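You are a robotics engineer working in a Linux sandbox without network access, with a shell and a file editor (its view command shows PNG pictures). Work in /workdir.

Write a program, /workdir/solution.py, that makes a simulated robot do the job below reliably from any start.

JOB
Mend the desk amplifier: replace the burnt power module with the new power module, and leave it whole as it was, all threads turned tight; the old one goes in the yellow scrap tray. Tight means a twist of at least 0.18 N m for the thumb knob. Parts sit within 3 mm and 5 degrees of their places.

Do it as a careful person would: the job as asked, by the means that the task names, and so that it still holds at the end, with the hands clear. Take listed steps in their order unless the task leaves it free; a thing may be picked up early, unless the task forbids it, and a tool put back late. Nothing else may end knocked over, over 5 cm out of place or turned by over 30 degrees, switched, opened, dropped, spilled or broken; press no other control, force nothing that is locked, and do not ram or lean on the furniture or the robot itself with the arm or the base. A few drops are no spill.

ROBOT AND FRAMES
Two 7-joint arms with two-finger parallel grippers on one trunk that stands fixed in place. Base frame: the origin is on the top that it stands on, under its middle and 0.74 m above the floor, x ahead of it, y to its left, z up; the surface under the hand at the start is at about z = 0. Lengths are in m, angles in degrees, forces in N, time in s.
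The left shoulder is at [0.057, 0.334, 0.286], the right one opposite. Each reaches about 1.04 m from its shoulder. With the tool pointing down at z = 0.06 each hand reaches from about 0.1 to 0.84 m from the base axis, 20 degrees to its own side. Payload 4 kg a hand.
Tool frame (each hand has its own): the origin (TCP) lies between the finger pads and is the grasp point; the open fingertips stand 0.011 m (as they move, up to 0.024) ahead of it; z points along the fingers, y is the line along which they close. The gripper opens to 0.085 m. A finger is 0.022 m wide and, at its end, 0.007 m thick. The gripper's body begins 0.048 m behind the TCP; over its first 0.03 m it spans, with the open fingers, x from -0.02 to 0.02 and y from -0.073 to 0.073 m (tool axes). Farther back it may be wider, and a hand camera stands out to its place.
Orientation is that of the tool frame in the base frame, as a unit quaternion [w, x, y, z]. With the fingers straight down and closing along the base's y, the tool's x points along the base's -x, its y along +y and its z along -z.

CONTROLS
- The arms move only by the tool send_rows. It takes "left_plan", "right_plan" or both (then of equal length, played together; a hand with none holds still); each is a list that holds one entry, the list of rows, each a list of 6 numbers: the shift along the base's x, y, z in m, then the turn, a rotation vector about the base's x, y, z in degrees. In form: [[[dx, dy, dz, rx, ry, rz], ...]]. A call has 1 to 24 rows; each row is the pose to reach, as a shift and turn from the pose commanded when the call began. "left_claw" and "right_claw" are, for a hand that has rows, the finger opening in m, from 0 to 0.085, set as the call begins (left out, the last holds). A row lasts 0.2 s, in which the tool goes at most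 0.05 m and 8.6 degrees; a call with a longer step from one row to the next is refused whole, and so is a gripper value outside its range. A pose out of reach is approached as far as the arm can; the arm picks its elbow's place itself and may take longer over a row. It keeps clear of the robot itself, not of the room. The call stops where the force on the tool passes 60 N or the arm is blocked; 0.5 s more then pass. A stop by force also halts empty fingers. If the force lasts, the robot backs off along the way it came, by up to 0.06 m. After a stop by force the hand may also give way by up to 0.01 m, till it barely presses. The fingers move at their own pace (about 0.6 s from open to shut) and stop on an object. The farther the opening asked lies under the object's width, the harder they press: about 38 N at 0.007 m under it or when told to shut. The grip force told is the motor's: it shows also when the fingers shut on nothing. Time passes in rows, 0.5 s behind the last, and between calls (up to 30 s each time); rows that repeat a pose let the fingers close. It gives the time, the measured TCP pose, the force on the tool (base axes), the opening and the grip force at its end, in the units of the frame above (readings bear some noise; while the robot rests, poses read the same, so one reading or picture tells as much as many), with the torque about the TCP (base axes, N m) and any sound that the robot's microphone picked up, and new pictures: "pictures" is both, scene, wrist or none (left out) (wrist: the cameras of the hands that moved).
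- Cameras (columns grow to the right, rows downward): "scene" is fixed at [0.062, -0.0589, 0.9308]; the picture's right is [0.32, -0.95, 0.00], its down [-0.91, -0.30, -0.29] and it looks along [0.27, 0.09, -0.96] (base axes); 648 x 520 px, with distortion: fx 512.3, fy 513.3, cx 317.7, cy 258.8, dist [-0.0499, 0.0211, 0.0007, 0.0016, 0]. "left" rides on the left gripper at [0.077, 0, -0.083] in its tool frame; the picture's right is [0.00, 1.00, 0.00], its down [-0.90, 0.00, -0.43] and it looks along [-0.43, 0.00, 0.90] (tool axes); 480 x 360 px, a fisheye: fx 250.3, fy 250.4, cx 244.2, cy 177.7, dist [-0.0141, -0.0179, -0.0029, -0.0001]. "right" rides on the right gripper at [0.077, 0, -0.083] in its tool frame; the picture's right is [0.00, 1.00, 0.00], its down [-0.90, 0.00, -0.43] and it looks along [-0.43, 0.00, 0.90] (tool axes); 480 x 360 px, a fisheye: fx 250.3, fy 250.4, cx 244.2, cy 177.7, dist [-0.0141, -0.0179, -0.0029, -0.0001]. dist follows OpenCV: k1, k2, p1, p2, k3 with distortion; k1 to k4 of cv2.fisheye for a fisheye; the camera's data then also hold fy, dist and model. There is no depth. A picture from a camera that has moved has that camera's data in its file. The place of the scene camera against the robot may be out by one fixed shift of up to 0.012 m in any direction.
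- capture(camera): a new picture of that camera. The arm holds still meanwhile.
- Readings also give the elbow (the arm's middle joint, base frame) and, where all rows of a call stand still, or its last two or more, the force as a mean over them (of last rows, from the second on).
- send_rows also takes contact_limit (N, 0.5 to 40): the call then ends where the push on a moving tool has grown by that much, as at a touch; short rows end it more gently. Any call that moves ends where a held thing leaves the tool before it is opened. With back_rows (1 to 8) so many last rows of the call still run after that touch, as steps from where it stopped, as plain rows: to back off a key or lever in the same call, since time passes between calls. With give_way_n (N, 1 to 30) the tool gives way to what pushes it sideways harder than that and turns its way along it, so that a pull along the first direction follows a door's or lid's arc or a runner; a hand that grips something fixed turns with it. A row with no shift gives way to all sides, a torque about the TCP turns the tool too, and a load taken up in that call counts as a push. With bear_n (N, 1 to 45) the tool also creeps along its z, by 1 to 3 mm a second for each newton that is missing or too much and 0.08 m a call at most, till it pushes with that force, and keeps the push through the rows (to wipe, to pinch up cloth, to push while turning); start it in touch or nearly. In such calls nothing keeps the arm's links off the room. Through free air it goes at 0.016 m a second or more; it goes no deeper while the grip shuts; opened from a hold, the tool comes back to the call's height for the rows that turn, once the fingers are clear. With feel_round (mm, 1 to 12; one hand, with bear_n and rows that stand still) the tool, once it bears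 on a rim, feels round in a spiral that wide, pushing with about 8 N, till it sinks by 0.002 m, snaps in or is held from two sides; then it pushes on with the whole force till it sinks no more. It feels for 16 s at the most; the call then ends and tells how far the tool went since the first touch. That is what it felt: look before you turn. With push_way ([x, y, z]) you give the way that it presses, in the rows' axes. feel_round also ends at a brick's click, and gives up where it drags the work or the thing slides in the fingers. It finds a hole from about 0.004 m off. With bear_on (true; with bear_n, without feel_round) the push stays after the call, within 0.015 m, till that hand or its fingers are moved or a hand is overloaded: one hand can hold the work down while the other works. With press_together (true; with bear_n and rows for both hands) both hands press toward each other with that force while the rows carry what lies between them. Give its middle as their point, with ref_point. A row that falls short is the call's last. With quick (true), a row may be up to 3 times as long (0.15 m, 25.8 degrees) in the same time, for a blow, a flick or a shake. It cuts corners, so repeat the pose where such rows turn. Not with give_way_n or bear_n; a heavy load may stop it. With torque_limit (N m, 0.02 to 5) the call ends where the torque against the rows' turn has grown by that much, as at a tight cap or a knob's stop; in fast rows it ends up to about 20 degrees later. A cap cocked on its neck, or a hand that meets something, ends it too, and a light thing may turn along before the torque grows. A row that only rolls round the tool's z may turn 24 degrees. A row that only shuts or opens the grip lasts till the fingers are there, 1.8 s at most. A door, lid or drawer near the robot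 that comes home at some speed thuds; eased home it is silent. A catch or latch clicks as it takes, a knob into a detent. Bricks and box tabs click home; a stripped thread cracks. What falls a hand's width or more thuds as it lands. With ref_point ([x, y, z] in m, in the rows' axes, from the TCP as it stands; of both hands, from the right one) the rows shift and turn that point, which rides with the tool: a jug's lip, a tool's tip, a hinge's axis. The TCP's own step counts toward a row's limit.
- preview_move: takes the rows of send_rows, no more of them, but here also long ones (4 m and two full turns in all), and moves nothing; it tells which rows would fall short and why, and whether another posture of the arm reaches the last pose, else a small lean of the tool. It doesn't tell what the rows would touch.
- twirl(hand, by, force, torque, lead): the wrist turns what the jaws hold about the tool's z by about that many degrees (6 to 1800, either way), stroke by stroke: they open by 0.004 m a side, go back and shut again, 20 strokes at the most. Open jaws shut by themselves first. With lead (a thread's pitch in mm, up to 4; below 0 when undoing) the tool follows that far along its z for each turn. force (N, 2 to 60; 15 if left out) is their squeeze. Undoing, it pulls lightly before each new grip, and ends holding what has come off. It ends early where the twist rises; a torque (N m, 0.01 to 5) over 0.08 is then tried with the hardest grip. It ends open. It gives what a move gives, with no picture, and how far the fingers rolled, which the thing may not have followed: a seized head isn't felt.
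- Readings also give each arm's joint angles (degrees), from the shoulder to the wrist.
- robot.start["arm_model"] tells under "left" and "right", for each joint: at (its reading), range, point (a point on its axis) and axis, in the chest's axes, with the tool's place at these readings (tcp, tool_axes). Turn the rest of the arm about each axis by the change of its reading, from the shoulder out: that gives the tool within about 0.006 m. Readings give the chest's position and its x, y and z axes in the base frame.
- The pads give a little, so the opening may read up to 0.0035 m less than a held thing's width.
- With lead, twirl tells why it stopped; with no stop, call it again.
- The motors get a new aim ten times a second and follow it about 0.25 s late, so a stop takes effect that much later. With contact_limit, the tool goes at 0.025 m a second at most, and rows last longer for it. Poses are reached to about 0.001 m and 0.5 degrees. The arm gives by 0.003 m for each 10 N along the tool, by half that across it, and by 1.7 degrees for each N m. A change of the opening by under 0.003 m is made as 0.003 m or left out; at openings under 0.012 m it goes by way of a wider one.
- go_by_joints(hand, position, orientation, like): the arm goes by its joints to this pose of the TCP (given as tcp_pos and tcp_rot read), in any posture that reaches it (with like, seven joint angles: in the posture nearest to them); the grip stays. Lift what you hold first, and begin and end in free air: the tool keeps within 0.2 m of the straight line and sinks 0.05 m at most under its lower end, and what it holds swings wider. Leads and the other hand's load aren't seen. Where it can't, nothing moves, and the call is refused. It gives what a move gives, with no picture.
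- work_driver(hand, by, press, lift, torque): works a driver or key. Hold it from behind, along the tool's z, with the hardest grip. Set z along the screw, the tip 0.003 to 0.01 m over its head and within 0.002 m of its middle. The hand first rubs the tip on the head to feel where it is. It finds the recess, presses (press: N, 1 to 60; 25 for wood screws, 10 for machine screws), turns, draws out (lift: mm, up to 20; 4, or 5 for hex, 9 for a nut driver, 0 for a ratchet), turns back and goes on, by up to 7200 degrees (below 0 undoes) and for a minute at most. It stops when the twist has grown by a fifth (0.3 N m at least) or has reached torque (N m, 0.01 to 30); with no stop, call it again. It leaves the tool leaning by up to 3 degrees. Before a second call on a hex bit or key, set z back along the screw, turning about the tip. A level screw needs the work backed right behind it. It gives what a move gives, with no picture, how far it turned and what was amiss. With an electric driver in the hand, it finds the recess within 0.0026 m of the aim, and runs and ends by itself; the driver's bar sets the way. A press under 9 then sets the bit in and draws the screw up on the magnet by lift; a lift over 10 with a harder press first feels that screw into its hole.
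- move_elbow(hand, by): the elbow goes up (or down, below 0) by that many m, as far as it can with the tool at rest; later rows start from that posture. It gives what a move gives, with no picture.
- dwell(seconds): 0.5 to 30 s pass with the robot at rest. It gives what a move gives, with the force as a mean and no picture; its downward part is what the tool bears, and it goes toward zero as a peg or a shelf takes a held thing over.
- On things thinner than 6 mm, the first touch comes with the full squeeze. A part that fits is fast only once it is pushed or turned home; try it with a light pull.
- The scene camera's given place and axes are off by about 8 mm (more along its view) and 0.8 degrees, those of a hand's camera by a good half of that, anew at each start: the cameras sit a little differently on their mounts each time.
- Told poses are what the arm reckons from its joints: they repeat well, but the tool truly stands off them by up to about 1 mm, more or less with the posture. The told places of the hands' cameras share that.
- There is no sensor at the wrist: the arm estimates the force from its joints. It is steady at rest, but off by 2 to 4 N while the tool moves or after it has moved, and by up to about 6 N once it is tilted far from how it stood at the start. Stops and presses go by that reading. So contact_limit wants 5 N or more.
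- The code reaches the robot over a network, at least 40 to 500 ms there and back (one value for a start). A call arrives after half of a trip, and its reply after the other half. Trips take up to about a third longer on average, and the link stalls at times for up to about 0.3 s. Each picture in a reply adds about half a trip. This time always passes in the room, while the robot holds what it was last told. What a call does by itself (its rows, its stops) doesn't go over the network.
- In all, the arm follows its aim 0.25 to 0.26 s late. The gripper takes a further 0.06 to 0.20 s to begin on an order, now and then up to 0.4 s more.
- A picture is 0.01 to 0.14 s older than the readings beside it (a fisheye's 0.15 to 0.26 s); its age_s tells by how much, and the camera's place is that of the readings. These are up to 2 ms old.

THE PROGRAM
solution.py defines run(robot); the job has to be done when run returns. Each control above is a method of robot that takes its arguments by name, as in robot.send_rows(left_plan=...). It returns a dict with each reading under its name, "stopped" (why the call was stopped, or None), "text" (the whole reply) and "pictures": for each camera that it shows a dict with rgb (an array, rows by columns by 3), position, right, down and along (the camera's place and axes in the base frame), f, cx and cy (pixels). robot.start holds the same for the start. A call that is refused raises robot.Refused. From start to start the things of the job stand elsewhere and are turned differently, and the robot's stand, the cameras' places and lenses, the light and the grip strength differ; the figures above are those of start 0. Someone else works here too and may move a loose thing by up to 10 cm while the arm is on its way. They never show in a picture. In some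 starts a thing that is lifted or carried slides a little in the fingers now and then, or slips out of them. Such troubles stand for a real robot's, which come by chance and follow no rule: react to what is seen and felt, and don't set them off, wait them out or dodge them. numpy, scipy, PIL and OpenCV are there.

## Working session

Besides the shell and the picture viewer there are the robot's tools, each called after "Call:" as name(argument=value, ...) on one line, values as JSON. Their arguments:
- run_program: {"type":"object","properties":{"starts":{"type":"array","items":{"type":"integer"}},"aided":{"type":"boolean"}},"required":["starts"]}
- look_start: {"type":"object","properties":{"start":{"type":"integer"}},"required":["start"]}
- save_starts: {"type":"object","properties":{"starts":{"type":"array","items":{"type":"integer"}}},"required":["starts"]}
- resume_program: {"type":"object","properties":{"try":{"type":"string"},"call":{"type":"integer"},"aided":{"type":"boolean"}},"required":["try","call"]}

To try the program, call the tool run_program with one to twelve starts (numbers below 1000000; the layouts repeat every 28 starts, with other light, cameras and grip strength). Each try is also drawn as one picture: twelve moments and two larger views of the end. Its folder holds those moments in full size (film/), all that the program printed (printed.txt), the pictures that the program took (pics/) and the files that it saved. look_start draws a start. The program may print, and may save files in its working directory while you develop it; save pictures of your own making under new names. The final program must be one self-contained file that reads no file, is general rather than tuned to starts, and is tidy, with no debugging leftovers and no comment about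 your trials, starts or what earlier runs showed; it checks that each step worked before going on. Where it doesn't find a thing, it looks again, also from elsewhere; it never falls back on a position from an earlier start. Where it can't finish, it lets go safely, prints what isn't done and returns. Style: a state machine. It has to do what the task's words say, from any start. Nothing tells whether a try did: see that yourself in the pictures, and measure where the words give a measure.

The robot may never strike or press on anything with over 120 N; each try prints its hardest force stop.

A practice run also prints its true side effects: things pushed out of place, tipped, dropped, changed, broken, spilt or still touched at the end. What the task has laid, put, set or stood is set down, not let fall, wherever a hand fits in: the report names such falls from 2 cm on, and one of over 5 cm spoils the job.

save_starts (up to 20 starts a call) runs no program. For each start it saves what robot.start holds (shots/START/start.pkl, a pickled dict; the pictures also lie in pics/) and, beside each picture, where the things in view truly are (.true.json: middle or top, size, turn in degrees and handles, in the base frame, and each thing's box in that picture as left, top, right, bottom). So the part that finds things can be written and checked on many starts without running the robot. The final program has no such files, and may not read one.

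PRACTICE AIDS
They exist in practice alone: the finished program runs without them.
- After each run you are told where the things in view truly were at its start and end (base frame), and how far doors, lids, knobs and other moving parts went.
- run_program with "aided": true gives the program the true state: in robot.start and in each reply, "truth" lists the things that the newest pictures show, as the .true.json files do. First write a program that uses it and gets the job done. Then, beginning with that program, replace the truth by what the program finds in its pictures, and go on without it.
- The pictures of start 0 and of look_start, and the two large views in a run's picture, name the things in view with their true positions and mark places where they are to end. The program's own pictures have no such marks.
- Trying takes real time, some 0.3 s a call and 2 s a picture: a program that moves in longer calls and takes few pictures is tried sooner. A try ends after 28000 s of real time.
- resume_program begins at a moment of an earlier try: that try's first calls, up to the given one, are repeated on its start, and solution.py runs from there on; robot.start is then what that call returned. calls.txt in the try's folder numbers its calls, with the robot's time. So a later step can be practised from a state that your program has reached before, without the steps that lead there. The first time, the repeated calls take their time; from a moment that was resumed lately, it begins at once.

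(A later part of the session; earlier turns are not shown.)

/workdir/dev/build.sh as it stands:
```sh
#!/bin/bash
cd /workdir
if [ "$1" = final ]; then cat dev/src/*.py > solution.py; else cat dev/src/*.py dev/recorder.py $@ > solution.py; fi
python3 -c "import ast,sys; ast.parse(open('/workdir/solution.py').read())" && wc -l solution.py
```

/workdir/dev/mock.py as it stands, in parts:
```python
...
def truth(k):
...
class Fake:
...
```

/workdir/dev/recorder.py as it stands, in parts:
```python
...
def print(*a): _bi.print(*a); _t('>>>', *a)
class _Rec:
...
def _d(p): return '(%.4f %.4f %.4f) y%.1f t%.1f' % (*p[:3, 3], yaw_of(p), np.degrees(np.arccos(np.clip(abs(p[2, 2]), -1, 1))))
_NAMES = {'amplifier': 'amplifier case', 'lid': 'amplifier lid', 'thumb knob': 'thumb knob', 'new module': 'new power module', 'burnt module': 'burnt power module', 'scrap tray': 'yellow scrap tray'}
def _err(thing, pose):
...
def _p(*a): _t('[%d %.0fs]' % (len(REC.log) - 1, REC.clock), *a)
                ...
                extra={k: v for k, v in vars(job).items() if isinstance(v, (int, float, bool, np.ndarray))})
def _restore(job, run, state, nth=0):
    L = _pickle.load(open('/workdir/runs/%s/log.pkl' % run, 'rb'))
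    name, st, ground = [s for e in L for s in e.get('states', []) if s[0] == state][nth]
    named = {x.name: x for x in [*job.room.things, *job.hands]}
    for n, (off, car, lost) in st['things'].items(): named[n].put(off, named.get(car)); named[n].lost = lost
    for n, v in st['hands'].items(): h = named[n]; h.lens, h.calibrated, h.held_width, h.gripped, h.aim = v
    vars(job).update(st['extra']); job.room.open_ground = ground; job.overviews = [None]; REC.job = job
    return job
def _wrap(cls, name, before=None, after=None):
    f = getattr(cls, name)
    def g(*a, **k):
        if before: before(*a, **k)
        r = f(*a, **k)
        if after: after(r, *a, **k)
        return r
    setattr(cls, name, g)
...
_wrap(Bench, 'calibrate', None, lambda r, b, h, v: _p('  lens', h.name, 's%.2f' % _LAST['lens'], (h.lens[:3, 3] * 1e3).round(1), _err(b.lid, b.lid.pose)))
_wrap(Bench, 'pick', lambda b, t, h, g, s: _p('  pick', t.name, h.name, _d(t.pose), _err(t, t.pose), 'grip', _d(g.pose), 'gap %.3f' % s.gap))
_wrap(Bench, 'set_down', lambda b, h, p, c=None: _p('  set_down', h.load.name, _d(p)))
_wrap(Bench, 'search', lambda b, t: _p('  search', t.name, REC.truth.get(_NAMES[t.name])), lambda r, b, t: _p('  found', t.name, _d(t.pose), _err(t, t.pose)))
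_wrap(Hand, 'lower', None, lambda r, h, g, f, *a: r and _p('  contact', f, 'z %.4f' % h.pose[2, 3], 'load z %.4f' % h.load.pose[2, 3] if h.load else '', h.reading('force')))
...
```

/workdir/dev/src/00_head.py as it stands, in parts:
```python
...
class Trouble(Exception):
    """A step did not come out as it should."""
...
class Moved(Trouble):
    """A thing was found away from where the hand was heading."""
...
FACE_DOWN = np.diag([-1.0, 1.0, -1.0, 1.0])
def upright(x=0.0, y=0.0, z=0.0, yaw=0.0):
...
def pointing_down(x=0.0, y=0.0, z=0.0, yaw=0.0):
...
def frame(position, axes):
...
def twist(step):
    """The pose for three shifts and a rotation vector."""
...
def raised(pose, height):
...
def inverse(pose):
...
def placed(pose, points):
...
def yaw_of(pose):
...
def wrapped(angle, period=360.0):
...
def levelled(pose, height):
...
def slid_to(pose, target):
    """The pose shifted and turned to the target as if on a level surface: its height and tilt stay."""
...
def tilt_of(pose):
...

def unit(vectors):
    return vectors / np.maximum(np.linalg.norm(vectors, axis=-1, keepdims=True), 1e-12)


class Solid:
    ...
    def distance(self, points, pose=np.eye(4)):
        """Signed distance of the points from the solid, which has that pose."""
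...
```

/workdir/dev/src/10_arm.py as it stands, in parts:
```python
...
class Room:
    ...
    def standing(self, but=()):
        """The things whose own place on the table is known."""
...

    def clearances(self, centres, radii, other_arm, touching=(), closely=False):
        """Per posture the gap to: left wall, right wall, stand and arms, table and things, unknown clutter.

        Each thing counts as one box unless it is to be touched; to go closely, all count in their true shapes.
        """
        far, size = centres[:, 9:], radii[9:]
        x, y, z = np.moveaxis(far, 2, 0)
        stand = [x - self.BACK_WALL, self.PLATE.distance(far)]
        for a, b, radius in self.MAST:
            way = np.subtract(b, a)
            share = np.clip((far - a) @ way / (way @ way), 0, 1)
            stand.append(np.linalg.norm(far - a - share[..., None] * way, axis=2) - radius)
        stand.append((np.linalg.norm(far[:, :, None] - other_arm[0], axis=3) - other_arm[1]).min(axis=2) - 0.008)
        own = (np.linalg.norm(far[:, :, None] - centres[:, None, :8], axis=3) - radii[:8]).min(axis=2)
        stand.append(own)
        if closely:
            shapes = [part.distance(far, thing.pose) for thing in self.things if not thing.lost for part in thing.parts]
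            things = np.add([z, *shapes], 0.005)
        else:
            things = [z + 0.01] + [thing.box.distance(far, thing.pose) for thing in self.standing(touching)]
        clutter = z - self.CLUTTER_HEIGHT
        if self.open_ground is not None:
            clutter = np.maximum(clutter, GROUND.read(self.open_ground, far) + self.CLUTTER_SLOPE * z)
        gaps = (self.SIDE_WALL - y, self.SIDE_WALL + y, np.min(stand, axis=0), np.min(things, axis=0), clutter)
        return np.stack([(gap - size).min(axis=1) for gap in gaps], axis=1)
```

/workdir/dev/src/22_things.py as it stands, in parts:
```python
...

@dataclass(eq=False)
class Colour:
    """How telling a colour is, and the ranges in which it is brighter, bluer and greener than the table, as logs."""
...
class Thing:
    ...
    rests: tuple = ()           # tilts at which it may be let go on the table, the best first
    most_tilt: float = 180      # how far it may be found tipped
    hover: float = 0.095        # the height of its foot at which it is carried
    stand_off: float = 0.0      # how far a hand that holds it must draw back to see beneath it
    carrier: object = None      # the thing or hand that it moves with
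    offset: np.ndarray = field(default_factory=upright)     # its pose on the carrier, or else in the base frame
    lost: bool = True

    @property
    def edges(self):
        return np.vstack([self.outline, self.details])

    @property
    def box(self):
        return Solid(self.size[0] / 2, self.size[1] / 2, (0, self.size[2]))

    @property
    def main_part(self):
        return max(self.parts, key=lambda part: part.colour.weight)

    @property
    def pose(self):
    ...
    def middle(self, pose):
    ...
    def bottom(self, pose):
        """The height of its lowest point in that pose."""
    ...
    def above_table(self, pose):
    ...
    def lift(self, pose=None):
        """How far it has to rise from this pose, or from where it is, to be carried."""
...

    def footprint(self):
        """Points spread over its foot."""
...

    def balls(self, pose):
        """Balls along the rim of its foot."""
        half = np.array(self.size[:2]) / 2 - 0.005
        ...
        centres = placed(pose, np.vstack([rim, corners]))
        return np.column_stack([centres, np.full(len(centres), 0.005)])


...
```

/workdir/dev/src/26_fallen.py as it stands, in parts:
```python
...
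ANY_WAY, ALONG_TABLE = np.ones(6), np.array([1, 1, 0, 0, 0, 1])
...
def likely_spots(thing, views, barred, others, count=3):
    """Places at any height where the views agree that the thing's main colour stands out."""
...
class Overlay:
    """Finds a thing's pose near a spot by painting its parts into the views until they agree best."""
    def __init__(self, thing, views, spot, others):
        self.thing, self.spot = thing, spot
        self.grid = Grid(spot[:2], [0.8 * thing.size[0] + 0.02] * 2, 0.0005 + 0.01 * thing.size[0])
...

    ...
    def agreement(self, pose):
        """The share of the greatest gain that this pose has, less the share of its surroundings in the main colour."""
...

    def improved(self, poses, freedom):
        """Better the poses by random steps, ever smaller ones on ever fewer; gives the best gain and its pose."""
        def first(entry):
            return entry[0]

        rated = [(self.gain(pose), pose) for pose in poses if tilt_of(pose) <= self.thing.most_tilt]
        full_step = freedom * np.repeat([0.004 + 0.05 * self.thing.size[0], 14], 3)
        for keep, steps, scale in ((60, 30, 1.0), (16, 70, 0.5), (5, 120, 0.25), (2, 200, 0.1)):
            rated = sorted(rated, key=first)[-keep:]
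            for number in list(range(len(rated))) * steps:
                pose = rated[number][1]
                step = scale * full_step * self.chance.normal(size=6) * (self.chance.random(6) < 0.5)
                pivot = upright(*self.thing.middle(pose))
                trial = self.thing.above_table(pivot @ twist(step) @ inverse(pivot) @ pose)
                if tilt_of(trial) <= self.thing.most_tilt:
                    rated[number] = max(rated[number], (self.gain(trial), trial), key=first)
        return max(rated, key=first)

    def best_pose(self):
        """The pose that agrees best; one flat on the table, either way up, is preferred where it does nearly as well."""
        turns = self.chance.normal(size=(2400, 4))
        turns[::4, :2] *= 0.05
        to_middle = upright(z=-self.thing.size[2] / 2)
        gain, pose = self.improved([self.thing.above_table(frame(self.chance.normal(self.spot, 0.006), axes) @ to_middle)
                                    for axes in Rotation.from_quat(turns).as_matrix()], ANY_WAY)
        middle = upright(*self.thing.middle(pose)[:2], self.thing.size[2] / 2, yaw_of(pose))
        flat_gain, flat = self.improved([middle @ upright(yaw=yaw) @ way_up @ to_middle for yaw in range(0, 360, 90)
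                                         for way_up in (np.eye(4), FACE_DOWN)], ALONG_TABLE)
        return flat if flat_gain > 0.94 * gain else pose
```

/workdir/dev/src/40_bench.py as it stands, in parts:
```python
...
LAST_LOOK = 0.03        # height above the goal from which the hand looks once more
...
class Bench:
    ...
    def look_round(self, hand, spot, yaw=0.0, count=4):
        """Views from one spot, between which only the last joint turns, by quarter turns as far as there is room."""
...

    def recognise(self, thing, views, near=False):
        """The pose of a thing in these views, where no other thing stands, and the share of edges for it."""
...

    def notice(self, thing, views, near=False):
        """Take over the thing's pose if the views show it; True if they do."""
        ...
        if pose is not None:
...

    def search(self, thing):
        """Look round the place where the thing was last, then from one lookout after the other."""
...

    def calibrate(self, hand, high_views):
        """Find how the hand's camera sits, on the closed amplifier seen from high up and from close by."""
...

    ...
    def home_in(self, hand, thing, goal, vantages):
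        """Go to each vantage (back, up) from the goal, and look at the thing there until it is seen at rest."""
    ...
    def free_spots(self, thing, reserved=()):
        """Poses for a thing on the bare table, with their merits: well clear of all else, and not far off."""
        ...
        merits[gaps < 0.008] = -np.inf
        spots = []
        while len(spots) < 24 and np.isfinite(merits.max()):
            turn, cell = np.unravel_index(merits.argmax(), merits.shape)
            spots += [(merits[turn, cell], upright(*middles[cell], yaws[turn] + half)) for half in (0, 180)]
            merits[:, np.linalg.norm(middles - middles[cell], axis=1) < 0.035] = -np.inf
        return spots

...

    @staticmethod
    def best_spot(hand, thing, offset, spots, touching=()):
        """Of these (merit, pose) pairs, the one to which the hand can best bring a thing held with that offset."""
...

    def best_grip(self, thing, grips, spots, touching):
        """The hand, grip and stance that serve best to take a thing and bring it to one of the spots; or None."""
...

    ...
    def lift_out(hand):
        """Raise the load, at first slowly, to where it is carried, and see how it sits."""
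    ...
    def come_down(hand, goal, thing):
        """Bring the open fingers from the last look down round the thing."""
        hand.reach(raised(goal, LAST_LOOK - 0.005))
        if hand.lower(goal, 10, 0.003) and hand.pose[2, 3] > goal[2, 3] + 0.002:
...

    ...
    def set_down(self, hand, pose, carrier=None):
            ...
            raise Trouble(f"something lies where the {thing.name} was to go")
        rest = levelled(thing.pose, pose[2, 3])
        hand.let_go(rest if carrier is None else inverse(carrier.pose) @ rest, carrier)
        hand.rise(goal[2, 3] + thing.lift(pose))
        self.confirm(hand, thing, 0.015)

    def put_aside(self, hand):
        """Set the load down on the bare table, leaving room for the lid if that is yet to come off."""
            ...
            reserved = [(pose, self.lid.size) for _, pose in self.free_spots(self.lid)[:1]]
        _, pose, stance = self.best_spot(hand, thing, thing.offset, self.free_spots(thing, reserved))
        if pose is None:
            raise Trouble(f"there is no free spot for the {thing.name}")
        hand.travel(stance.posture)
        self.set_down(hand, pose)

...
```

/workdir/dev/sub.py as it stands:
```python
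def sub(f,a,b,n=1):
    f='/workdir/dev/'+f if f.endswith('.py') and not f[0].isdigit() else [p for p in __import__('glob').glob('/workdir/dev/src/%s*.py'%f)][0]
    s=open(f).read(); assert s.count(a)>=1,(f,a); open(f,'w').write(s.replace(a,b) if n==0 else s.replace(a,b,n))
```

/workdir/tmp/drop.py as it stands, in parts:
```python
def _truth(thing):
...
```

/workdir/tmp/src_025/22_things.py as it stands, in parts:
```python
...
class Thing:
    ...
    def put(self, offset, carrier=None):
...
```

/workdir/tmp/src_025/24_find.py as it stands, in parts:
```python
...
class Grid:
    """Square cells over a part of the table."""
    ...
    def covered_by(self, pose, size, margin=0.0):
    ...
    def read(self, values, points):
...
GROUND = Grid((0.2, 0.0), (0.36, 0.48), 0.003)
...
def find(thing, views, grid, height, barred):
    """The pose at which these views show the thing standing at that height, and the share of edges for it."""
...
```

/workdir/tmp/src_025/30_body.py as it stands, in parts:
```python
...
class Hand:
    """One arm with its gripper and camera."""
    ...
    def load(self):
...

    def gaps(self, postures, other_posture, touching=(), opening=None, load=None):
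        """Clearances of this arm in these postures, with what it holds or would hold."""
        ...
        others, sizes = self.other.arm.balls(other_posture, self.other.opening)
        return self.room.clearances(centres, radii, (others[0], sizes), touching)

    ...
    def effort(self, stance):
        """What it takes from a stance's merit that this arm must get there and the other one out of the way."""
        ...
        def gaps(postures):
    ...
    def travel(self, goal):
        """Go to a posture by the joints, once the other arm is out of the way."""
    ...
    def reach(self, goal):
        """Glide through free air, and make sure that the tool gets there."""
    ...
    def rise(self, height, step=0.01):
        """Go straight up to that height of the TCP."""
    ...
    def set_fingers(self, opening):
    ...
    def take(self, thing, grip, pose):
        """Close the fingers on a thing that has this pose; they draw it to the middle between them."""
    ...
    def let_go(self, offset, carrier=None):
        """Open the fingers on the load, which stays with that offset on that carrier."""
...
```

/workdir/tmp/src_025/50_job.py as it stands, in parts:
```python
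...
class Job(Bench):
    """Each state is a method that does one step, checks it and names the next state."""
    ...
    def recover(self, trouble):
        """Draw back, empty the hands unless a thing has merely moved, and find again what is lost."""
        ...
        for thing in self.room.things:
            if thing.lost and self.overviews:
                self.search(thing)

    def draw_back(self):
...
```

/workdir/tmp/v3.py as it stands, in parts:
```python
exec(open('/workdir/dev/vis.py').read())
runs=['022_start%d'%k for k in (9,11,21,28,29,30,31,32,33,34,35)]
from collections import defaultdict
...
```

View /workdir/tmp/m1.png

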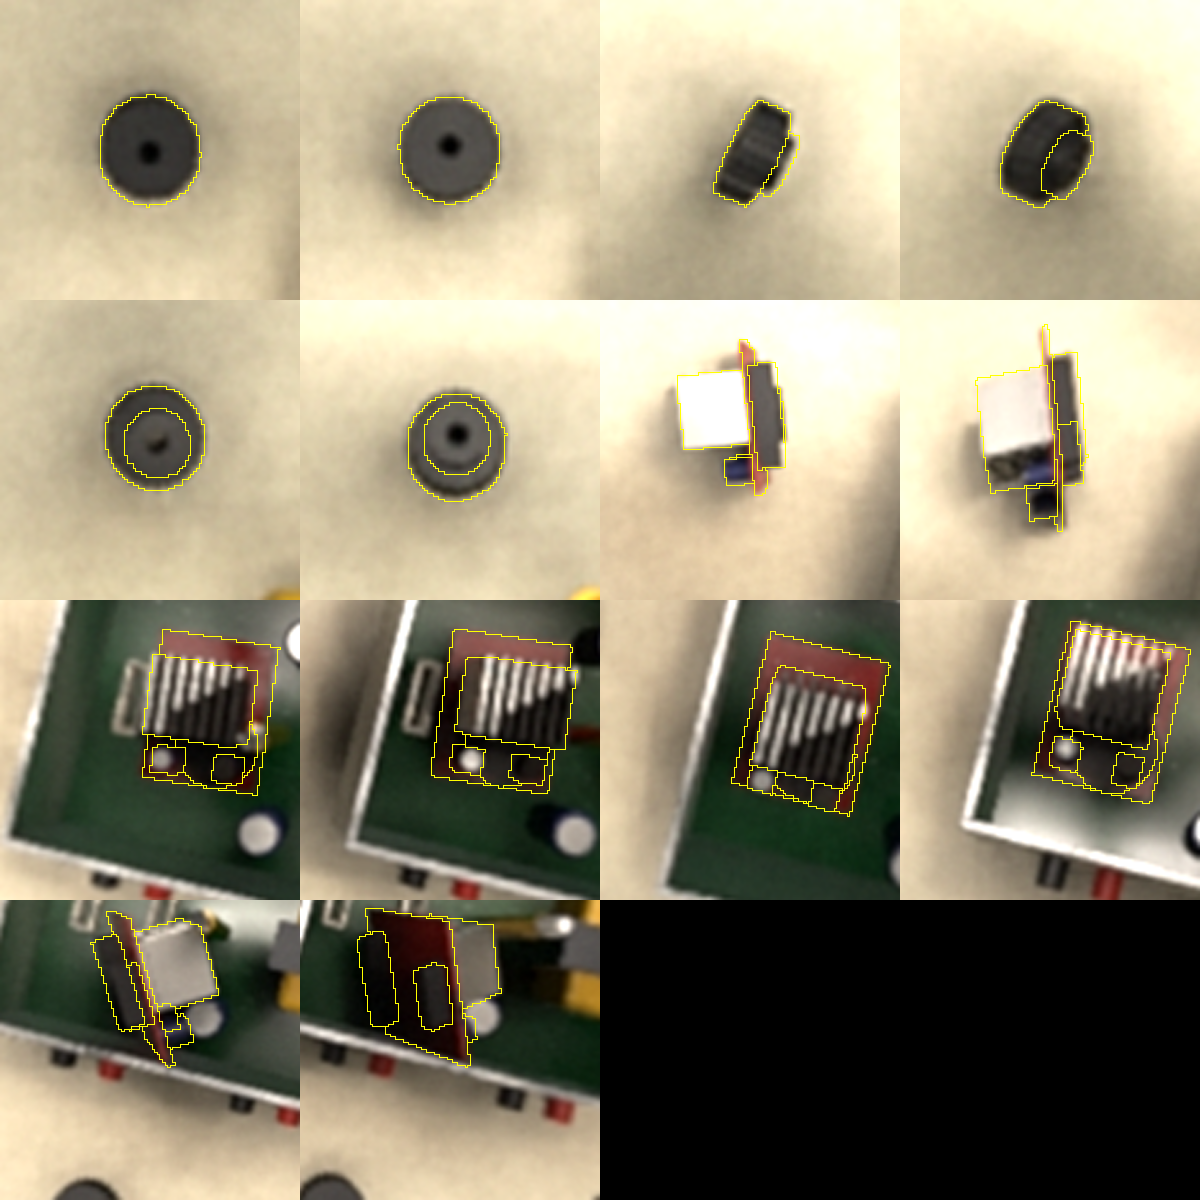

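```bash
cd /workdir && python3 - <<'E'
exec(open('/workdir/dev/sub.py').read())
sub('00','''def unit(vectors):''','''def lean_of(tool):
    return 180 - tilt_of(tool)


def best_first(choices):
    """Tuples, sorted by the merit that they begin with."""
    return sorted(choices, key=lambda choice: -choice[0])


def unit(vectors):''')
s=open('dev/src/26_fallen.py').read()
a=s.index('    def improved')
s=s[:a]+'''    def improved(self, poses, freedom):
        """Better the poses by random steps, ever smaller ones on ever fewer; gives the best gain and its pose."""
        rated = [(self.gain(pose), pose) for pose in poses if tilt_of(pose) <= self.thing.most_tilt]
        full_step = freedom * np.repeat([0.004 + 0.05 * self.thing.size[0], 14], 3)
        for keep, steps, scale in ((60, 30, 1.0), (16, 70, 0.5), (5, 120, 0.25), (2, 200, 0.1)):
            rated = best_first(rated)[:keep]
            for number in list(range(len(rated))) * steps:
                pose = rated[number][1]
                step = scale * full_step * self.chance.normal(size=6) * (self.chance.random(6) < 0.5)
                pivot = upright(*self.thing.middle(pose))
                trial = self.thing.above_table(pivot @ twist(step) @ inverse(pivot) @ pose)
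                if tilt_of(trial) <= self.thing.most_tilt:
                    rated[number] = best_first([rated[number], (self.gain(trial), trial)])[0]
        return best_first(rated)[0]

    def best_pose(self):
        """The pose that agrees best, or one flat on the bare table, either way up, that does nearly as well."""
        thing, to_middle = self.thing, upright(z=-self.thing.size[2] / 2)
        turns = self.chance.normal(size=(2400, 4))
        turns[::4, :2] *= 0.05
        guesses = [frame(self.chance.normal(self.spot, 0.006), axes) @ to_middle
                   for axes in Rotation.from_quat(turns).as_matrix()]
        gain, pose = self.improved(map(thing.above_table, guesses), ANY_WAY)
        x, y, _ = thing.middle(pose)
        if all(other.box.distance((x, y, 0.003), other.pose) > 0 for other in self.others):
            guesses = [upright(x, y, thing.size[2] / 2, yaw_of(pose) + turn) @ way_up @ to_middle
                       for turn in range(0, 360, 90) for way_up in (np.eye(4), FACE_DOWN)]
            flat_gain, flat = self.improved(guesses, ALONG_TABLE)
            pose = flat if flat_gain > 0.94 * gain else pose
        if thing.period == 0:       # turn it about its axis so that its y, along which fingers close, lies level
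            pose = pose @ upright(yaw=math.degrees(math.atan2(pose[2, 1], pose[2, 0])))
        return pose


def find_fallen(thing, views, spots, others):
    """The pose of a thing that lies anyhow near one of the spots, or None."""
    poses = [Overlay(thing, views, spot, others).best_pose() for spot in spots]
    rated = [(Overlay(thing, views, thing.middle(pose), others).agreement(pose), pose) for pose in poses]
    return best_first([*rated, (0.3, None)])[0][1]


'''
s=s.replace("self.thing, self.spot = thing, spot","self.thing, self.spot, self.others = thing, spot, others")
open('dev/src/26_fallen.py','w').write(s)

sub('22','''    @property
    def base(self):''','''    @property
    def astray(self):
        """True if it lies loose, but not upright on the table."""
        return self.carrier is None and (tilt_of(self.pose) > 1 or self.pose[2, 3] > 0.001)

    @property
    def base(self):''')
sub('22','''    def footprint(self):''','''    def ways_to_rest(self, offset):
        """Merits and poses in which a hand that holds it with that offset can lay it on the table at the origin."""
        ways = []
        for tilt in {wrapped(side * tilt) for tilt in self.rests for side in (-1, 1)}:
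            pose = twist([0, 0, 0, *tilt * unit(offset[1, :3] * [1, 1, 0])])
            pose = upright(*-self.middle(pose)[:2], -self.bottom(pose)) @ pose
            tool = pose @ inverse(offset)
            if lean_of(tool) < MOST_LEAN and placed(tool, FINGER_CORNERS)[:, 2].min() > -0.003:
                ways.append((-0.003 * abs(tilt) - 0.001 * lean_of(tool), pose))
        return best_first(ways)

    def footprint(self):''')
sub('22','''        """Balls along the rim of its foot."""''','''        """Balls along the rim of its foot, and one in its top."""''')
sub('22','''        return np.column_stack([centres, np.full(len(centres), 0.005)])''','''        top = *placed(pose, self.parts[-1].middle), self.parts[-1].half.min()
        return np.vstack([np.column_stack([centres, np.full(len(centres), 0.005)]), top])''')
sub('22','''@dataclass(eq=False)
class Colour:''','''MOST_LEAN = 62
FINGER_CORNERS = (-0.011, 0, 0.0225), (0.011, 0, 0.0225)


@dataclass(eq=False)
class Colour:''')

s=open('dev/src/40_bench.py').read()
def cut(s,a,b,new): i=s.index(a); j=s.index(b,i); return s[:i]+new+s[j:]
s=cut(s,'    def recognise(','    def notice(','''    def survey_from(self, spot):
        return self.look_round(max(self.hands, key=lambda hand: hand.stance([pointing_down(*spot)]).merit), spot)

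    def recognise(self, thing, views, near=False):
        """The pose of a thing in these views, where no other thing stands, and the share of edges for it."""
        grid = Grid(thing.pose[:2, 3], (0.2, 0.2), 0.002) if near else GROUND
        barred = self.room.off_table(grid)
        for other in self.room.standing(but=[thing]):
            barred |= grid.covered_by(other.pose, other.size, 0.005)
        return find(thing, views, grid, thing.pose[2, 3], barred)

''')
s=cut(s,'    def search(','    def calibrate(','''    def make_out(self, thing, views):
        """Take over the pose of a loose thing, however it lies, after a closer look; True if the views show it."""
        others = [other for other in self.room.things if other is not thing and not other.lost]
        pose = find_fallen(thing, views, likely_spots(thing, views, self.room.off_table(GROUND), others), others)
        if pose is not None:
            x, y, z = middle = thing.middle(pose)
            pose = find_fallen(thing, (self.survey_from((x, y, z + 0.14)) + views)[:4], [middle], others)
        if pose is not None:
            thing.put(pose)
        return pose is not None

    def search(self, thing):
        """Look round the place where the thing was last, then from one lookout after the other."""
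        shown_in = self.make_out if thing.grips else self.notice
        for spot in ((*thing.pose[:2, 3], 0.2), *self.LOOKOUTS):
            views = self.survey_from(spot)
            if views and shown_in(thing, views):
                return
        raise Trouble(f"the {thing.name} is nowhere to be seen")

''')
s=s.replace('''            spots += [(merits[turn, cell], upright(*middles[cell], yaws[turn] + half)) for half in (0, 180)]
''','''            spots += [(merits[turn, cell], upright(*middles[cell], yaws[turn] + more)) for more in further_turns]
''').replace('''        spots = []
        while len(spots) < 24 and''','''        spots, further_turns = [], range(0, 360, 180 if thing.period == 180 else 90)
        while len(spots) < 12 * len(further_turns) and''')
s=cut(s,'    def best_grip(','    @staticmethod\n    def lift_out','''    def best_rest(self, hand, thing, offset, spots, ways):
        """The first of these ways to rest that the hand can bring about at one of the spots; gives pose and stance."""
        for _, way in ways:
            _, pose, stance = self.best_spot(hand, thing, offset, [(merit, spot @ way) for merit, spot in spots])
            if pose is not None:
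                return pose, stance
        return None

    def holds(self, thing, grips, **circumstances):
        """Merit, hand, grip and stance for each way in which a hand can come down on the thing."""
        holds = []
        for grip in grips:
            goal = thing.pose @ grip.pose
            way = [raised(goal, up) for up in (max(thing.lift(), 0.04), 0.025, 0.01, 0)]
            for hand in self.hands if lean_of(goal) < MOST_LEAN else ():
                stance = hand.stance(way, opening=grip.opening, **circumstances)
                if stance.usable:
                    merit = stance.merit - hand.effort(stance) - 0.03 * self.failed_holds.count((hand, grip))
                    holds.append((merit, hand, grip, stance))
        return best_first(holds)

    # Handling

    def fetch(self, thing, spots, touching=()):
        """Get the thing into a hand that can bring it to one of the spots; out of a cramped place, shift it first."""
        if isinstance(thing.carrier, Hand):
            return thing.carrier
        rated = [(merit + self.best_spot(hand, thing, inverse(grip.pose), spots, [thing, *touching])[0],
                  hand, grip, stance) for merit, hand, grip, stance in self.holds(thing, thing.grips, touching=[thing])[:10]]
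        merit, *hold = best_first([*rated, (-np.inf,)])[0]
        return self.pick(thing, *hold) if np.isfinite(merit) else self.shift(thing)

    def shift(self, thing):
        """Move a thing to a free spot, on the way turning it as near upright as the arm allows; it always raises."""
        spots = self.free_spots(thing)
        moves = [(merit + way[0], hand, grip, stance, way)
                 for merit, hand, grip, stance in self.holds(thing, thing.spare_grips, closely=True)
                 for way in thing.ways_to_rest(inverse(grip.pose))]
        for _, hand, grip, stance, way in best_first(moves):
            if self.best_rest(hand, thing, inverse(grip.pose), spots, [way]):
                self.put_aside(self.pick(thing, hand, grip, stance))
                thing.lost = True
                raise Moved(f"the {thing.name} was shifted to where it can be gripped")
        raise Trouble(f"no hand can get at the {thing.name}")

    def pick(self, thing, hand, grip, stance):
        def goal():
            return thing.pose @ grip.pose

        self.last_hold = hand, grip
        hand.set_fingers(grip.opening)
        hand.travel(stance.posture)
        if not thing.astray:
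            self.home_in(hand, thing, goal, [(0, thing.lift()), (0, LAST_LOOK)])
        self.come_down(hand, goal(), thing)
        hand.take(thing, grip, thing.pose)
        self.lift_out(hand)
        return hand

''')
s=s.replace('''        """Bring the open fingers from the last look down round the thing."""
        hand.reach(raised(goal, LAST_LOOK - 0.005))''','''        """Bring the open fingers down round the thing."""
        hand.reach(raised(goal, hand.pose[2, 3] - goal[2, 3] - 0.005))''')
s=s.replace('''        rest = levelled(thing.pose, pose[2, 3])
        hand.let_go(rest if carrier is None else inverse(carrier.pose) @ rest, carrier)
        hand.rise(goal[2, 3] + thing.lift(pose))
''','''        rest = slid_to(pose, thing.pose)
        hand.let_go(rest if carrier is None else inverse(carrier.pose) @ rest, carrier)
        hand.rise(goal[2, 3] + thing.lift(pose))
        if thing.astray:
            raise Moved(f"the {thing.name} was let go before it stood upright")
''')
s=s.replace('''        _, pose, stance = self.best_spot(hand, thing, thing.offset, self.free_spots(thing, reserved))
        if pose is None:
            raise Trouble(f"there is no free spot for the {thing.name}")
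        hand.travel(stance.posture)
''','''        rest = self.best_rest(hand, thing, thing.offset, self.free_spots(thing, reserved), thing.ways_to_rest(thing.offset))
        if rest is None:
            raise Trouble(f"there is no free spot for the {thing.name}")
        pose, stance = rest
        hand.travel(stance.posture)
''')
open('dev/src/40_bench.py','w').write(s)
sub('10','''    def clearances(''','''    def off_table(self, grid):
        """The cells that lie well beyond the bare table."""
        if self.open_ground is None:
            return np.zeros(grid.points.shape[:2], bool)
        return GROUND.read(self.open_ground, grid.points) < -0.03

    def clearances(''')
sub('30','''    def gaps(self, postures, other_posture, touching=(), opening=None, load=None):''','''    def gaps(self, postures, other_posture, opening=None, load=None, **circumstances):''')
sub('30','(others[0], sizes), touching)','(others[0], sizes), **circumstances)')
sub('50','''            if thing.lost and self.overviews:
                self.search(thing)
''','''            if (thing.lost or thing.astray) and self.overviews:
                self.search(thing)
        for thing in self.room.things:
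            if thing.astray:
                self.shift(thing)
''')
E
cat dev/mock.py
```

```text
import pickle,time,sys,glob,json
exec(''.join(open(f).read() for f in sorted(glob.glob('/workdir/dev/src/*.py'))))
np.set_printoptions(precision=3,suppress=True,linewidth=200)
def truth(k):
    T={}
    for f in glob.glob(f'/workdir/shots/{k}/pics/*.true.json'):
        for t in json.load(open(f))['things']: T[t['name']]=t
    return T
class Fake:
    class Refused(Exception): pass
    def __init__(s,k):
        s.start=pickle.load(open(f'/workdir/shots/{k}/start.pkl','rb')); s.start['stopped']=None; s.st=dict(s.start); s.t=0; s.n=0
        s.arms={h:Arm(s.start,h) for h in HANDS}; s.mingap=np.ones(5)
    def setq(s,h,q):
        p=s.arms[h].chain(q)[2][0]; x,y,z,w=Rotation.from_matrix(p[:3,:3]).as_quat()
        s.st=dict(s.st); s.st.update({h+'_joint angles':list(q),h+'_tcp_pos':list(p[:3,3]),h+'_tcp_rot':[w,x,y,z],'stopped':None,'heard':None}); s.n+=1
        hand=[x for x in s.job.hands if x.name==h][0]
        if s.job.overviews: s.mingap=np.minimum(s.mingap,hand.gaps(np.array([q]),hand.other.posture,touching=s.job.room.things)[0])
    def go_by_joints(s,hand,position,orientation,like):
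        s.t+=0.9+np.abs(np.array(like)-s.st[hand+'_joint angles']).max()/20; s.setq(hand,np.array(like)); return s.st
    def send_rows(s,**kw):
        h='left' if 'left_plan' in kw else 'right'; rows=np.array(kw[h+'_plan'][0]); s.t+=0.7+0.2*len(rows)
        assert np.linalg.norm(np.diff(rows[:,:3],axis=0,prepend=0),axis=1).max()<0.05
        hand=[x for x in s.job.hands if x.name==h][0]
        q=np.array([s.st[h+'_joint angles']]); p0=s.arms[h].chain(q)[2][0]; stop=None
        if 'contact_limit' in kw and hand.load is not None:
            z=hand.load.pose[2,3]; floors=[f for f in s.floors(hand.load) if z+rows[-1,2]<f]
            if floors: rows=rows*max(0,(z-floors[0]))/-rows[-1,2]; stop='touch'
        for r in rows:
            g=frame(p0[:3,3]+r[:3],Rotation.from_rotvec(r[3:],degrees=True).as_matrix()@p0[:3,:3])
            for _ in range(2): q=s.arms[h].nearer(q,g[None])[0]
        assert s.arms[h].slack(q)[0]>0,('limit',q)
        s.setq(h,q[0]); s.st['stopped']=stop
        if kw.get('contact_limit',0)>15: s.st['heard']='snap'
        if h+'_claw' in kw: s.st[h+'_gripper_width']=kw[h+'_claw']+(0.012 if kw[h+'_claw']<0.0405 and kw[h+'_claw'] not in (hand.held_width+0.018,) else 0)
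        return s.st
    def floors(s,t):
        j=s.job
        if apart(t.pose,j.case.pose)<0.06: return [{'lid':0.042,'thumb knob':0.0735}.get(t.name,0.007)]
        return [0.004 if apart(t.pose,j.tray.pose)<0.04 else 0.0]
    def twirl(s,hand,by,**kw):
        s.st=dict(s.st); s.t+=200 if abs(by)>400 else 30
        s.st.update({'fingers rolled':2200*np.sign(by) if abs(by)>400 else by,'stopped':('come off' if by<0 else 'torque asked') if abs(by)>400 else None}); return s.st
def play(k,verbose=False,shift=None):
    T=truth(k); r=Fake(k); turned='leaflet' not in T
    P=lambda n: upright(*T[n]['centre'][:2],0,T[n]['yaw'])
    log=[]
    class J(Job):
        def notice(s,thing,views,near=False):
            if thing is s.case: s.case.put(P('amplifier lid'))
            if thing is s.new: s.new.put(P('new power module') if shift is None else shift)
            if thing is s.tray: s.tray.put(upright(0.05,-0.195,0,90) if turned else P('yellow scrap tray'))
            return True
        def calibrate(s,hand,views): s.look_round(hand,(*s.case.pose[:2,3],0.14),count=3); hand.calibrated=True
        def map_ground(s):
            x,y=GROUND.points[...,0],GROUND.points[...,1]
            bare=((x<0.35)&(y>-0.38)&(y<0.42)&((x>-0.05)|(abs(y)>0.25))) if turned else ((x>-0.05)&(y>-0.42)&(y<0.38)&~GROUND.covered_by(P('leaflet'),(0.42,0.193)))
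            bare&=(np.hypot(x-0.02,y)>0.06)
            i,o=(cv2.distanceTransform(np.uint8(m),cv2.DIST_L2,5) for m in (bare,~bare)); s.room.open_ground=(i-o)*GROUND.cell
        def track(s,hand,thing): pass
        def confirm(s,*a): pass
        def pick(s,t,h,g,st):
            log.append('%s:%s%s %.3f'%(t.name.split()[0],h.name[0],'' if g in t.grips else '*',st.gap)); return super().pick(t,h,g,st)
        def set_down(s,h,p,c=None):
            log.append('>(%.2f %.2f)'%tuple(p[:2,3])); return super().set_down(h,p,c)
        def straddle_knob(s,*a):
            h=super().straddle_knob(*a); log.append('tw:'+h.name[0]); return h
    Hand.look=lambda s: None
    flip=iter([1,0]*99); globals()['share_tinted']=lambda *a: next(flip)
    job=r.job=J(r); t=time.time(); job.run()
    print(k,'sim %.0f calls %d cpu %.1f'%(r.t,r.n,time.time()-t),r.mingap,' '.join(log))
if __name__=='__main__':
    for k in map(int,sys.argv[1:]): play(k)
```

```bash
cd /workdir && cat > tmp/s1.py <<'E'
exec(open('/workdir/dev/mock.py').read().split("if __name__")[0])
rec=open('/workdir/dev/recorder.py').read(); import pickle as _pickle
exec(rec[rec.index('def _restore'):rec.index('def _wrap')])
class REC: pass
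rng=np.random.default_rng(int(sys.argv[1]))
for k in map(int,sys.argv[2:]):
    r=Fake(k%28); 
    class J(Job):
        def pick(s,t,h,g,st):
            s.note='%s lean %.0f w%.0f gap %.3f'%(h.name[0],lean_of(t.pose@g.pose),g.width*1e3,st.gap); t.put(inverse(g.pose),h); return h
        def set_down(s,h,p,c=None):
            t=h.load; s.note+=' -> lean %.0f tilt %.0f'%(lean_of(p@inverse(t.offset)),tilt_of(p))
            t.put(p if tilt_of(p)>50 else levelled(p,0))
    Hand.travel=lambda *a: None
    j=r.job=_restore(J(r),'022_start%d'%k,'NEW_IN')
    for t,tilts in ((j.new,[(0,104),(0,-104),(112,0),(0,180)]),(j.knob,[(0,90),(0,180)])):
        home=t.offset
        for tilt in tilts:
            for _ in range(1000):
                x,y=rng.uniform(0.1,0.35),rng.uniform(-0.33,0.33)
                if GROUND.read(j.room.open_ground,np.array([x,y,0]))>0.03 and all(o.box.distance((x,y,0.003),o.pose)>0.03 for o in j.room.standing([t])): break
            p=upright(x,y,0,rng.uniform(0,360))@twist([0,0,0,*tilt,0]); t.put(raised(p,-t.bottom(p))); out=[]; t0=time.time()
            while t.astray and len(out)<5:
                try: j.shift(t)
                except Moved: out.append(j.note); t.lost=False
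                except Trouble as e: out.append(str(e)); break
            print(k,t.name,tilt,'(%.2f %.2f)'%(x,y),'%.0fs'%(time.time()-t0),' | '.join(out),flush=True)
        t.put(home)
E
(timeout 550 python3 tmp/s1.py 1 29 33 > tmp/o1.txt 2>&1 &  timeout 550 python3 tmp/s1.py 2 21 9 > tmp/o2.txt 2>&1; wait); cat tmp/o1.txt tmp/o2.txt
```

```text
29 new module (0, 104) (0.23 0.30) 7s r lean 1 w54 gap 0.010 -> lean 0 tilt 105 | l lean 30 w54 gap 0.011 -> lean 60 tilt 15
29 new module (0, -104) (0.34 -0.12) 6s l lean 29 w54 gap 0.010 -> lean 45 tilt 30
29 new module (112, 0) (0.24 -0.31) 7s l lean 8 w42 gap 0.010 -> lean 15 tilt 105 | l lean 45 w30 gap 0.010 -> lean 60 tilt 0
29 new module (0, 180) (0.30 -0.13) 10s l lean 45 w42 gap 0.010 -> lean 30 tilt 105 | l lean 45 w42 gap 0.010 -> lean 60 tilt 0
29 thumb knob (0, 90) (0.15 -0.16) 5s l lean 0 w27 gap 0.010 -> lean 60 tilt 30
29 thumb knob (0, 180) (0.35 0.30) 10s r lean 45 w27 gap 0.010 -> lean 45 tilt 90 | l lean 30 w27 gap 0.010 -> lean 60 tilt 0
33 new module (0, 104) (0.24 -0.15) 5s r lean 29 w54 gap 0.011 -> lean 60 tilt 15
33 new module (0, -104) (0.31 0.06) 4s l lean 44 w26 gap 0.006 -> lean 60 tilt 0
33 new module (112, 0) (0.14 0.21) 8s r lean 8 w42 gap 0.010 -> lean 15 tilt 105 | r lean 45 w30 gap 0.010 -> lean 60 tilt 0
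33 new module (0, 180) (0.12 0.23) 11s l lean 45 w54 gap 0.010 -> lean 30 tilt 105 | l lean 15 w54 gap 0.010 -> lean 60 tilt 30
33 thumb knob (0, 90) (0.32 -0.02) 4s r lean 30 w27 gap 0.010 -> lean 60 tilt 0
33 thumb knob (0, 180) (0.10 0.10) 11s r lean 30 w27 gap 0.006 -> lean 60 tilt 90 | l lean 30 w27 gap 0.009 -> lean 60 tilt 0
21 new module (0, 104) (0.30 -0.27) 4s l lean 14 w54 gap 0.010 -> lean 60 tilt 30
21 new module (0, -104) (0.28 -0.21) 4s l lean 14 w54 gap 0.010 -> lean 60 tilt 30
21 new module (112, 0) (0.24 -0.23) 3s r lean 52 w42 gap 0.010 -> lean 60 tilt 0
21 new module (0, 180) (0.26 0.31) 11s l lean 60 w54 gap 0.010 -> lean 15 tilt 105 | r lean 30 w54 gap 0.011 -> lean 60 tilt 15
21 thumb knob (0, 90) (0.20 -0.21) 4s r lean 30 w27 gap 0.010 -> lean 60 tilt 0
21 thumb knob (0, 180) (0.23 0.26) 10s r lean 45 w27 gap 0.008 -> lean 45 tilt 90 | r lean 30 w27 gap 0.010 -> lean 60 tilt 0
9 new module (0, 104) (0.18 0.28) 14s l lean 31 w54 gap 0.010 -> lean 30 tilt 105 | l lean 0 w54 gap 0.010 -> lean 0 tilt 105 | r lean 45 w54 gap 0.010 -> lean 60 tilt 0
9 new module (0, -104) (0.15 -0.26) 12s r lean 31 w54 gap 0.010 -> lean 30 tilt 105 | r lean 0 w54 gap 0.010 -> lean 0 tilt 105 | l lean 45 w26 gap 0.006 -> lean 60 tilt 0
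9 new module (112, 0) (0.20 0.31) 13s r lean 23 w42 gap 0.010 -> lean 30 tilt 105 | r lean 0 w42 gap 0.010 -> lean 0 tilt 105 | r lean 30 w30 gap 0.009 -> lean 60 tilt 15
9 new module (0, 180) (0.15 0.07) 15s r lean 45 w54 gap 0.010 -> lean 30 tilt 105 | r lean 0 w54 gap 0.010 -> lean 0 tilt 105 | l lean 45 w26 gap 0.006 -> lean 60 tilt 0
9 thumb knob (0, 90) (0.10 0.22) 4s l lean 45 w27 gap 0.007 -> lean 45 tilt 0
9 thumb knob (0, 180) (0.33 0.17) 11s r lean 30 w27 gap 0.006 -> lean 60 tilt 90 | l lean 30 w27 gap 0.010 -> lean 60 tilt 0
```

```bash
cd /workdir && for r in 023_start29 024_start29 025_start33; do head -3 runs/$r/calls.txt | cut -c1-150; tail -2 runs/$r/calls.txt | cut -c1-150; done; cat >> tmp/drop.py <<'E'
def _rescue(job, *things):
    for t in things: t.lost = True
    for h in job.hands: h.aim = h.pose
    trouble = Moved('test'); n0 = len(REC.log)
    for n in range(7):
        try:
            job.recover(trouble); break
        except Trouble as e: trouble = e; print('  ..', e)
    else: _bi.print('NOT RESCUED'); return False
    _bi.print('rescued', [(t.name, _err(t, t.pose)) for t in things], 'rounds', n, 'calls', len(REC.log) - n0)
    return all(_truth(t)[0]['tilt'] < 2 for t in things)
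E
cat >> dev/recorder.py <<'E'
_ff = find_fallen
def find_fallen(thing, views, spots, others):
    for e in [e for e in REC.log if e['call'] == 'capture'][-len(views):]: e['tag'] = 'FALL:' + thing.name
    spots = list(spots); p = _ff(thing, views, spots, others); t = REC.truth.get(_NAMES[thing.name])
    if p is None: _p('  fallen', thing.name, 'not found', len(views), np.round(spots, 3).tolist(), t)
    else: _p('  fallen', thing.name, len(views), 'agree %.2f' % Overlay(thing, views, thing.middle(p), others).agreement(p), thing.middle(p).round(3), 'tilt %.0f' % tilt_of(p), 'bottom %.4f' % thing.bottom(p), t and ('err', ((thing.middle(p) - t['centre']) * 1e3).round(1), 'tilt', t['tilt']))
    return p
E
python3 - <<'E'
exec(open('/workdir/dev/sub.py').read())
sub('recorder.py',"'grip', _d(g.pose), 'gap","'grip', _d(g.pose), 'lean %.0f w%.0f' % (lean_of(t.pose @ g.pose), g.width * 1e3), 'gap")
sub('recorder.py',"h.load.name, _d(p)))","h.load.name, _d(p), 'tilt %.0f lean %.0f' % (tilt_of(p), lean_of(p @ inverse(h.load.offset)))))")
sub('recorder.py',", lambda r, b, t: _p('  found', t.name, _d(t.pose), _err(t, t.pose)))",")")
sub('recorder.py',"_p('  search', t.name, REC.truth.get(_NAMES[t.name]))","_p('  search', t.name)")
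E
cat > tmp/x1.py <<'E'
def _run(robot):
    j = _restore(Job(robot), '022_start29', 'LID_OFF')
    j.knob.put(upright(0.17, 0.09)); _rescue(j, j.knob)
E
dev/build.sh tmp/drop.py tmp/x1.py
```

```text
1 3.0 s go_by_joints
2 4.5 s go_by_joints
3 7.3 s go_by_joints
104 408.7 s go_by_joints
105 408.9 s capture
1 3.0 s go_by_joints
2 4.5 s go_by_joints
3 7.3 s go_by_joints
114 412.2 s send_rows
115 415.1 s send_rows
1 3.7 s go_by_joints
2 6.7 s go_by_joints
3 9.3 s go_by_joints
186 550.6 s go_by_joints
187 550.7 s capture
2006 solution.py
```

Call:
resume_program(try="024_start29", call=101, aided=true)

```text
start 29: the program ran to its end; ended at 1528 s after 335 calls; force stops 0; side effects: none; picture: runs/026_start29/film.png
truly, at the start (base frame, m): amplifier case middle [0.222, -0.041, 0.04], turned -159.0 degrees; amplifier lid middle [0.222, -0.041, 0.055], turned -159.0 degrees; new power module middle [0.235, -0.315, 0.018], turned -95.0 degrees; thumb knob middle [0.222, -0.042, 0.075], turned -159.0 degrees; scrap tray top [0.25, 0.195, 0.004], turned -90.0 degrees; leaflet middle [0.463, -0.091, 0.133], turned -86.0 degrees; lid middle [0.42, 0.47, 0.23], turned -70.0 degrees; yellow scrap tray middle [0.25, 0.195, 0.012], turned -90.0 degrees
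truly, at the end (base frame, m): amplifier case middle [0.222, -0.041, 0.04], turned -159.0 degrees; amplifier lid middle [0.222, -0.042, 0.055], turned -159.0 degrees; new power module middle [0.235, -0.315, 0.018], turned -95.0 degrees; thumb knob middle [0.034, -0.132, 0.007], turned -75.0 degrees; scrap tray top [0.25, 0.195, 0.004], turned -90.0 degrees; yellow scrap tray middle [0.25, 0.195, 0.012], turned -90.0 degrees; leaflet middle [0.463, -0.091, 0.133], turned -86.0 degrees; mug middle [0.28, 0.48, 0.068], turned -120.0 degrees; water bottle middle [0.42, 0.47, 0.127], turned -70.0 degrees
  .. the thumb knob slipped out of the fingers
  .. the thumb knob is nowhere to be seen
  .. the thumb knob is nowhere to be seen
  .. the thumb knob is nowhere to be seen
  .. the thumb knob is nowhere to be seen
  .. the thumb knob is nowhere to be seen
  .. the thumb knob is nowhere to be seen
NOT RESCUED
```

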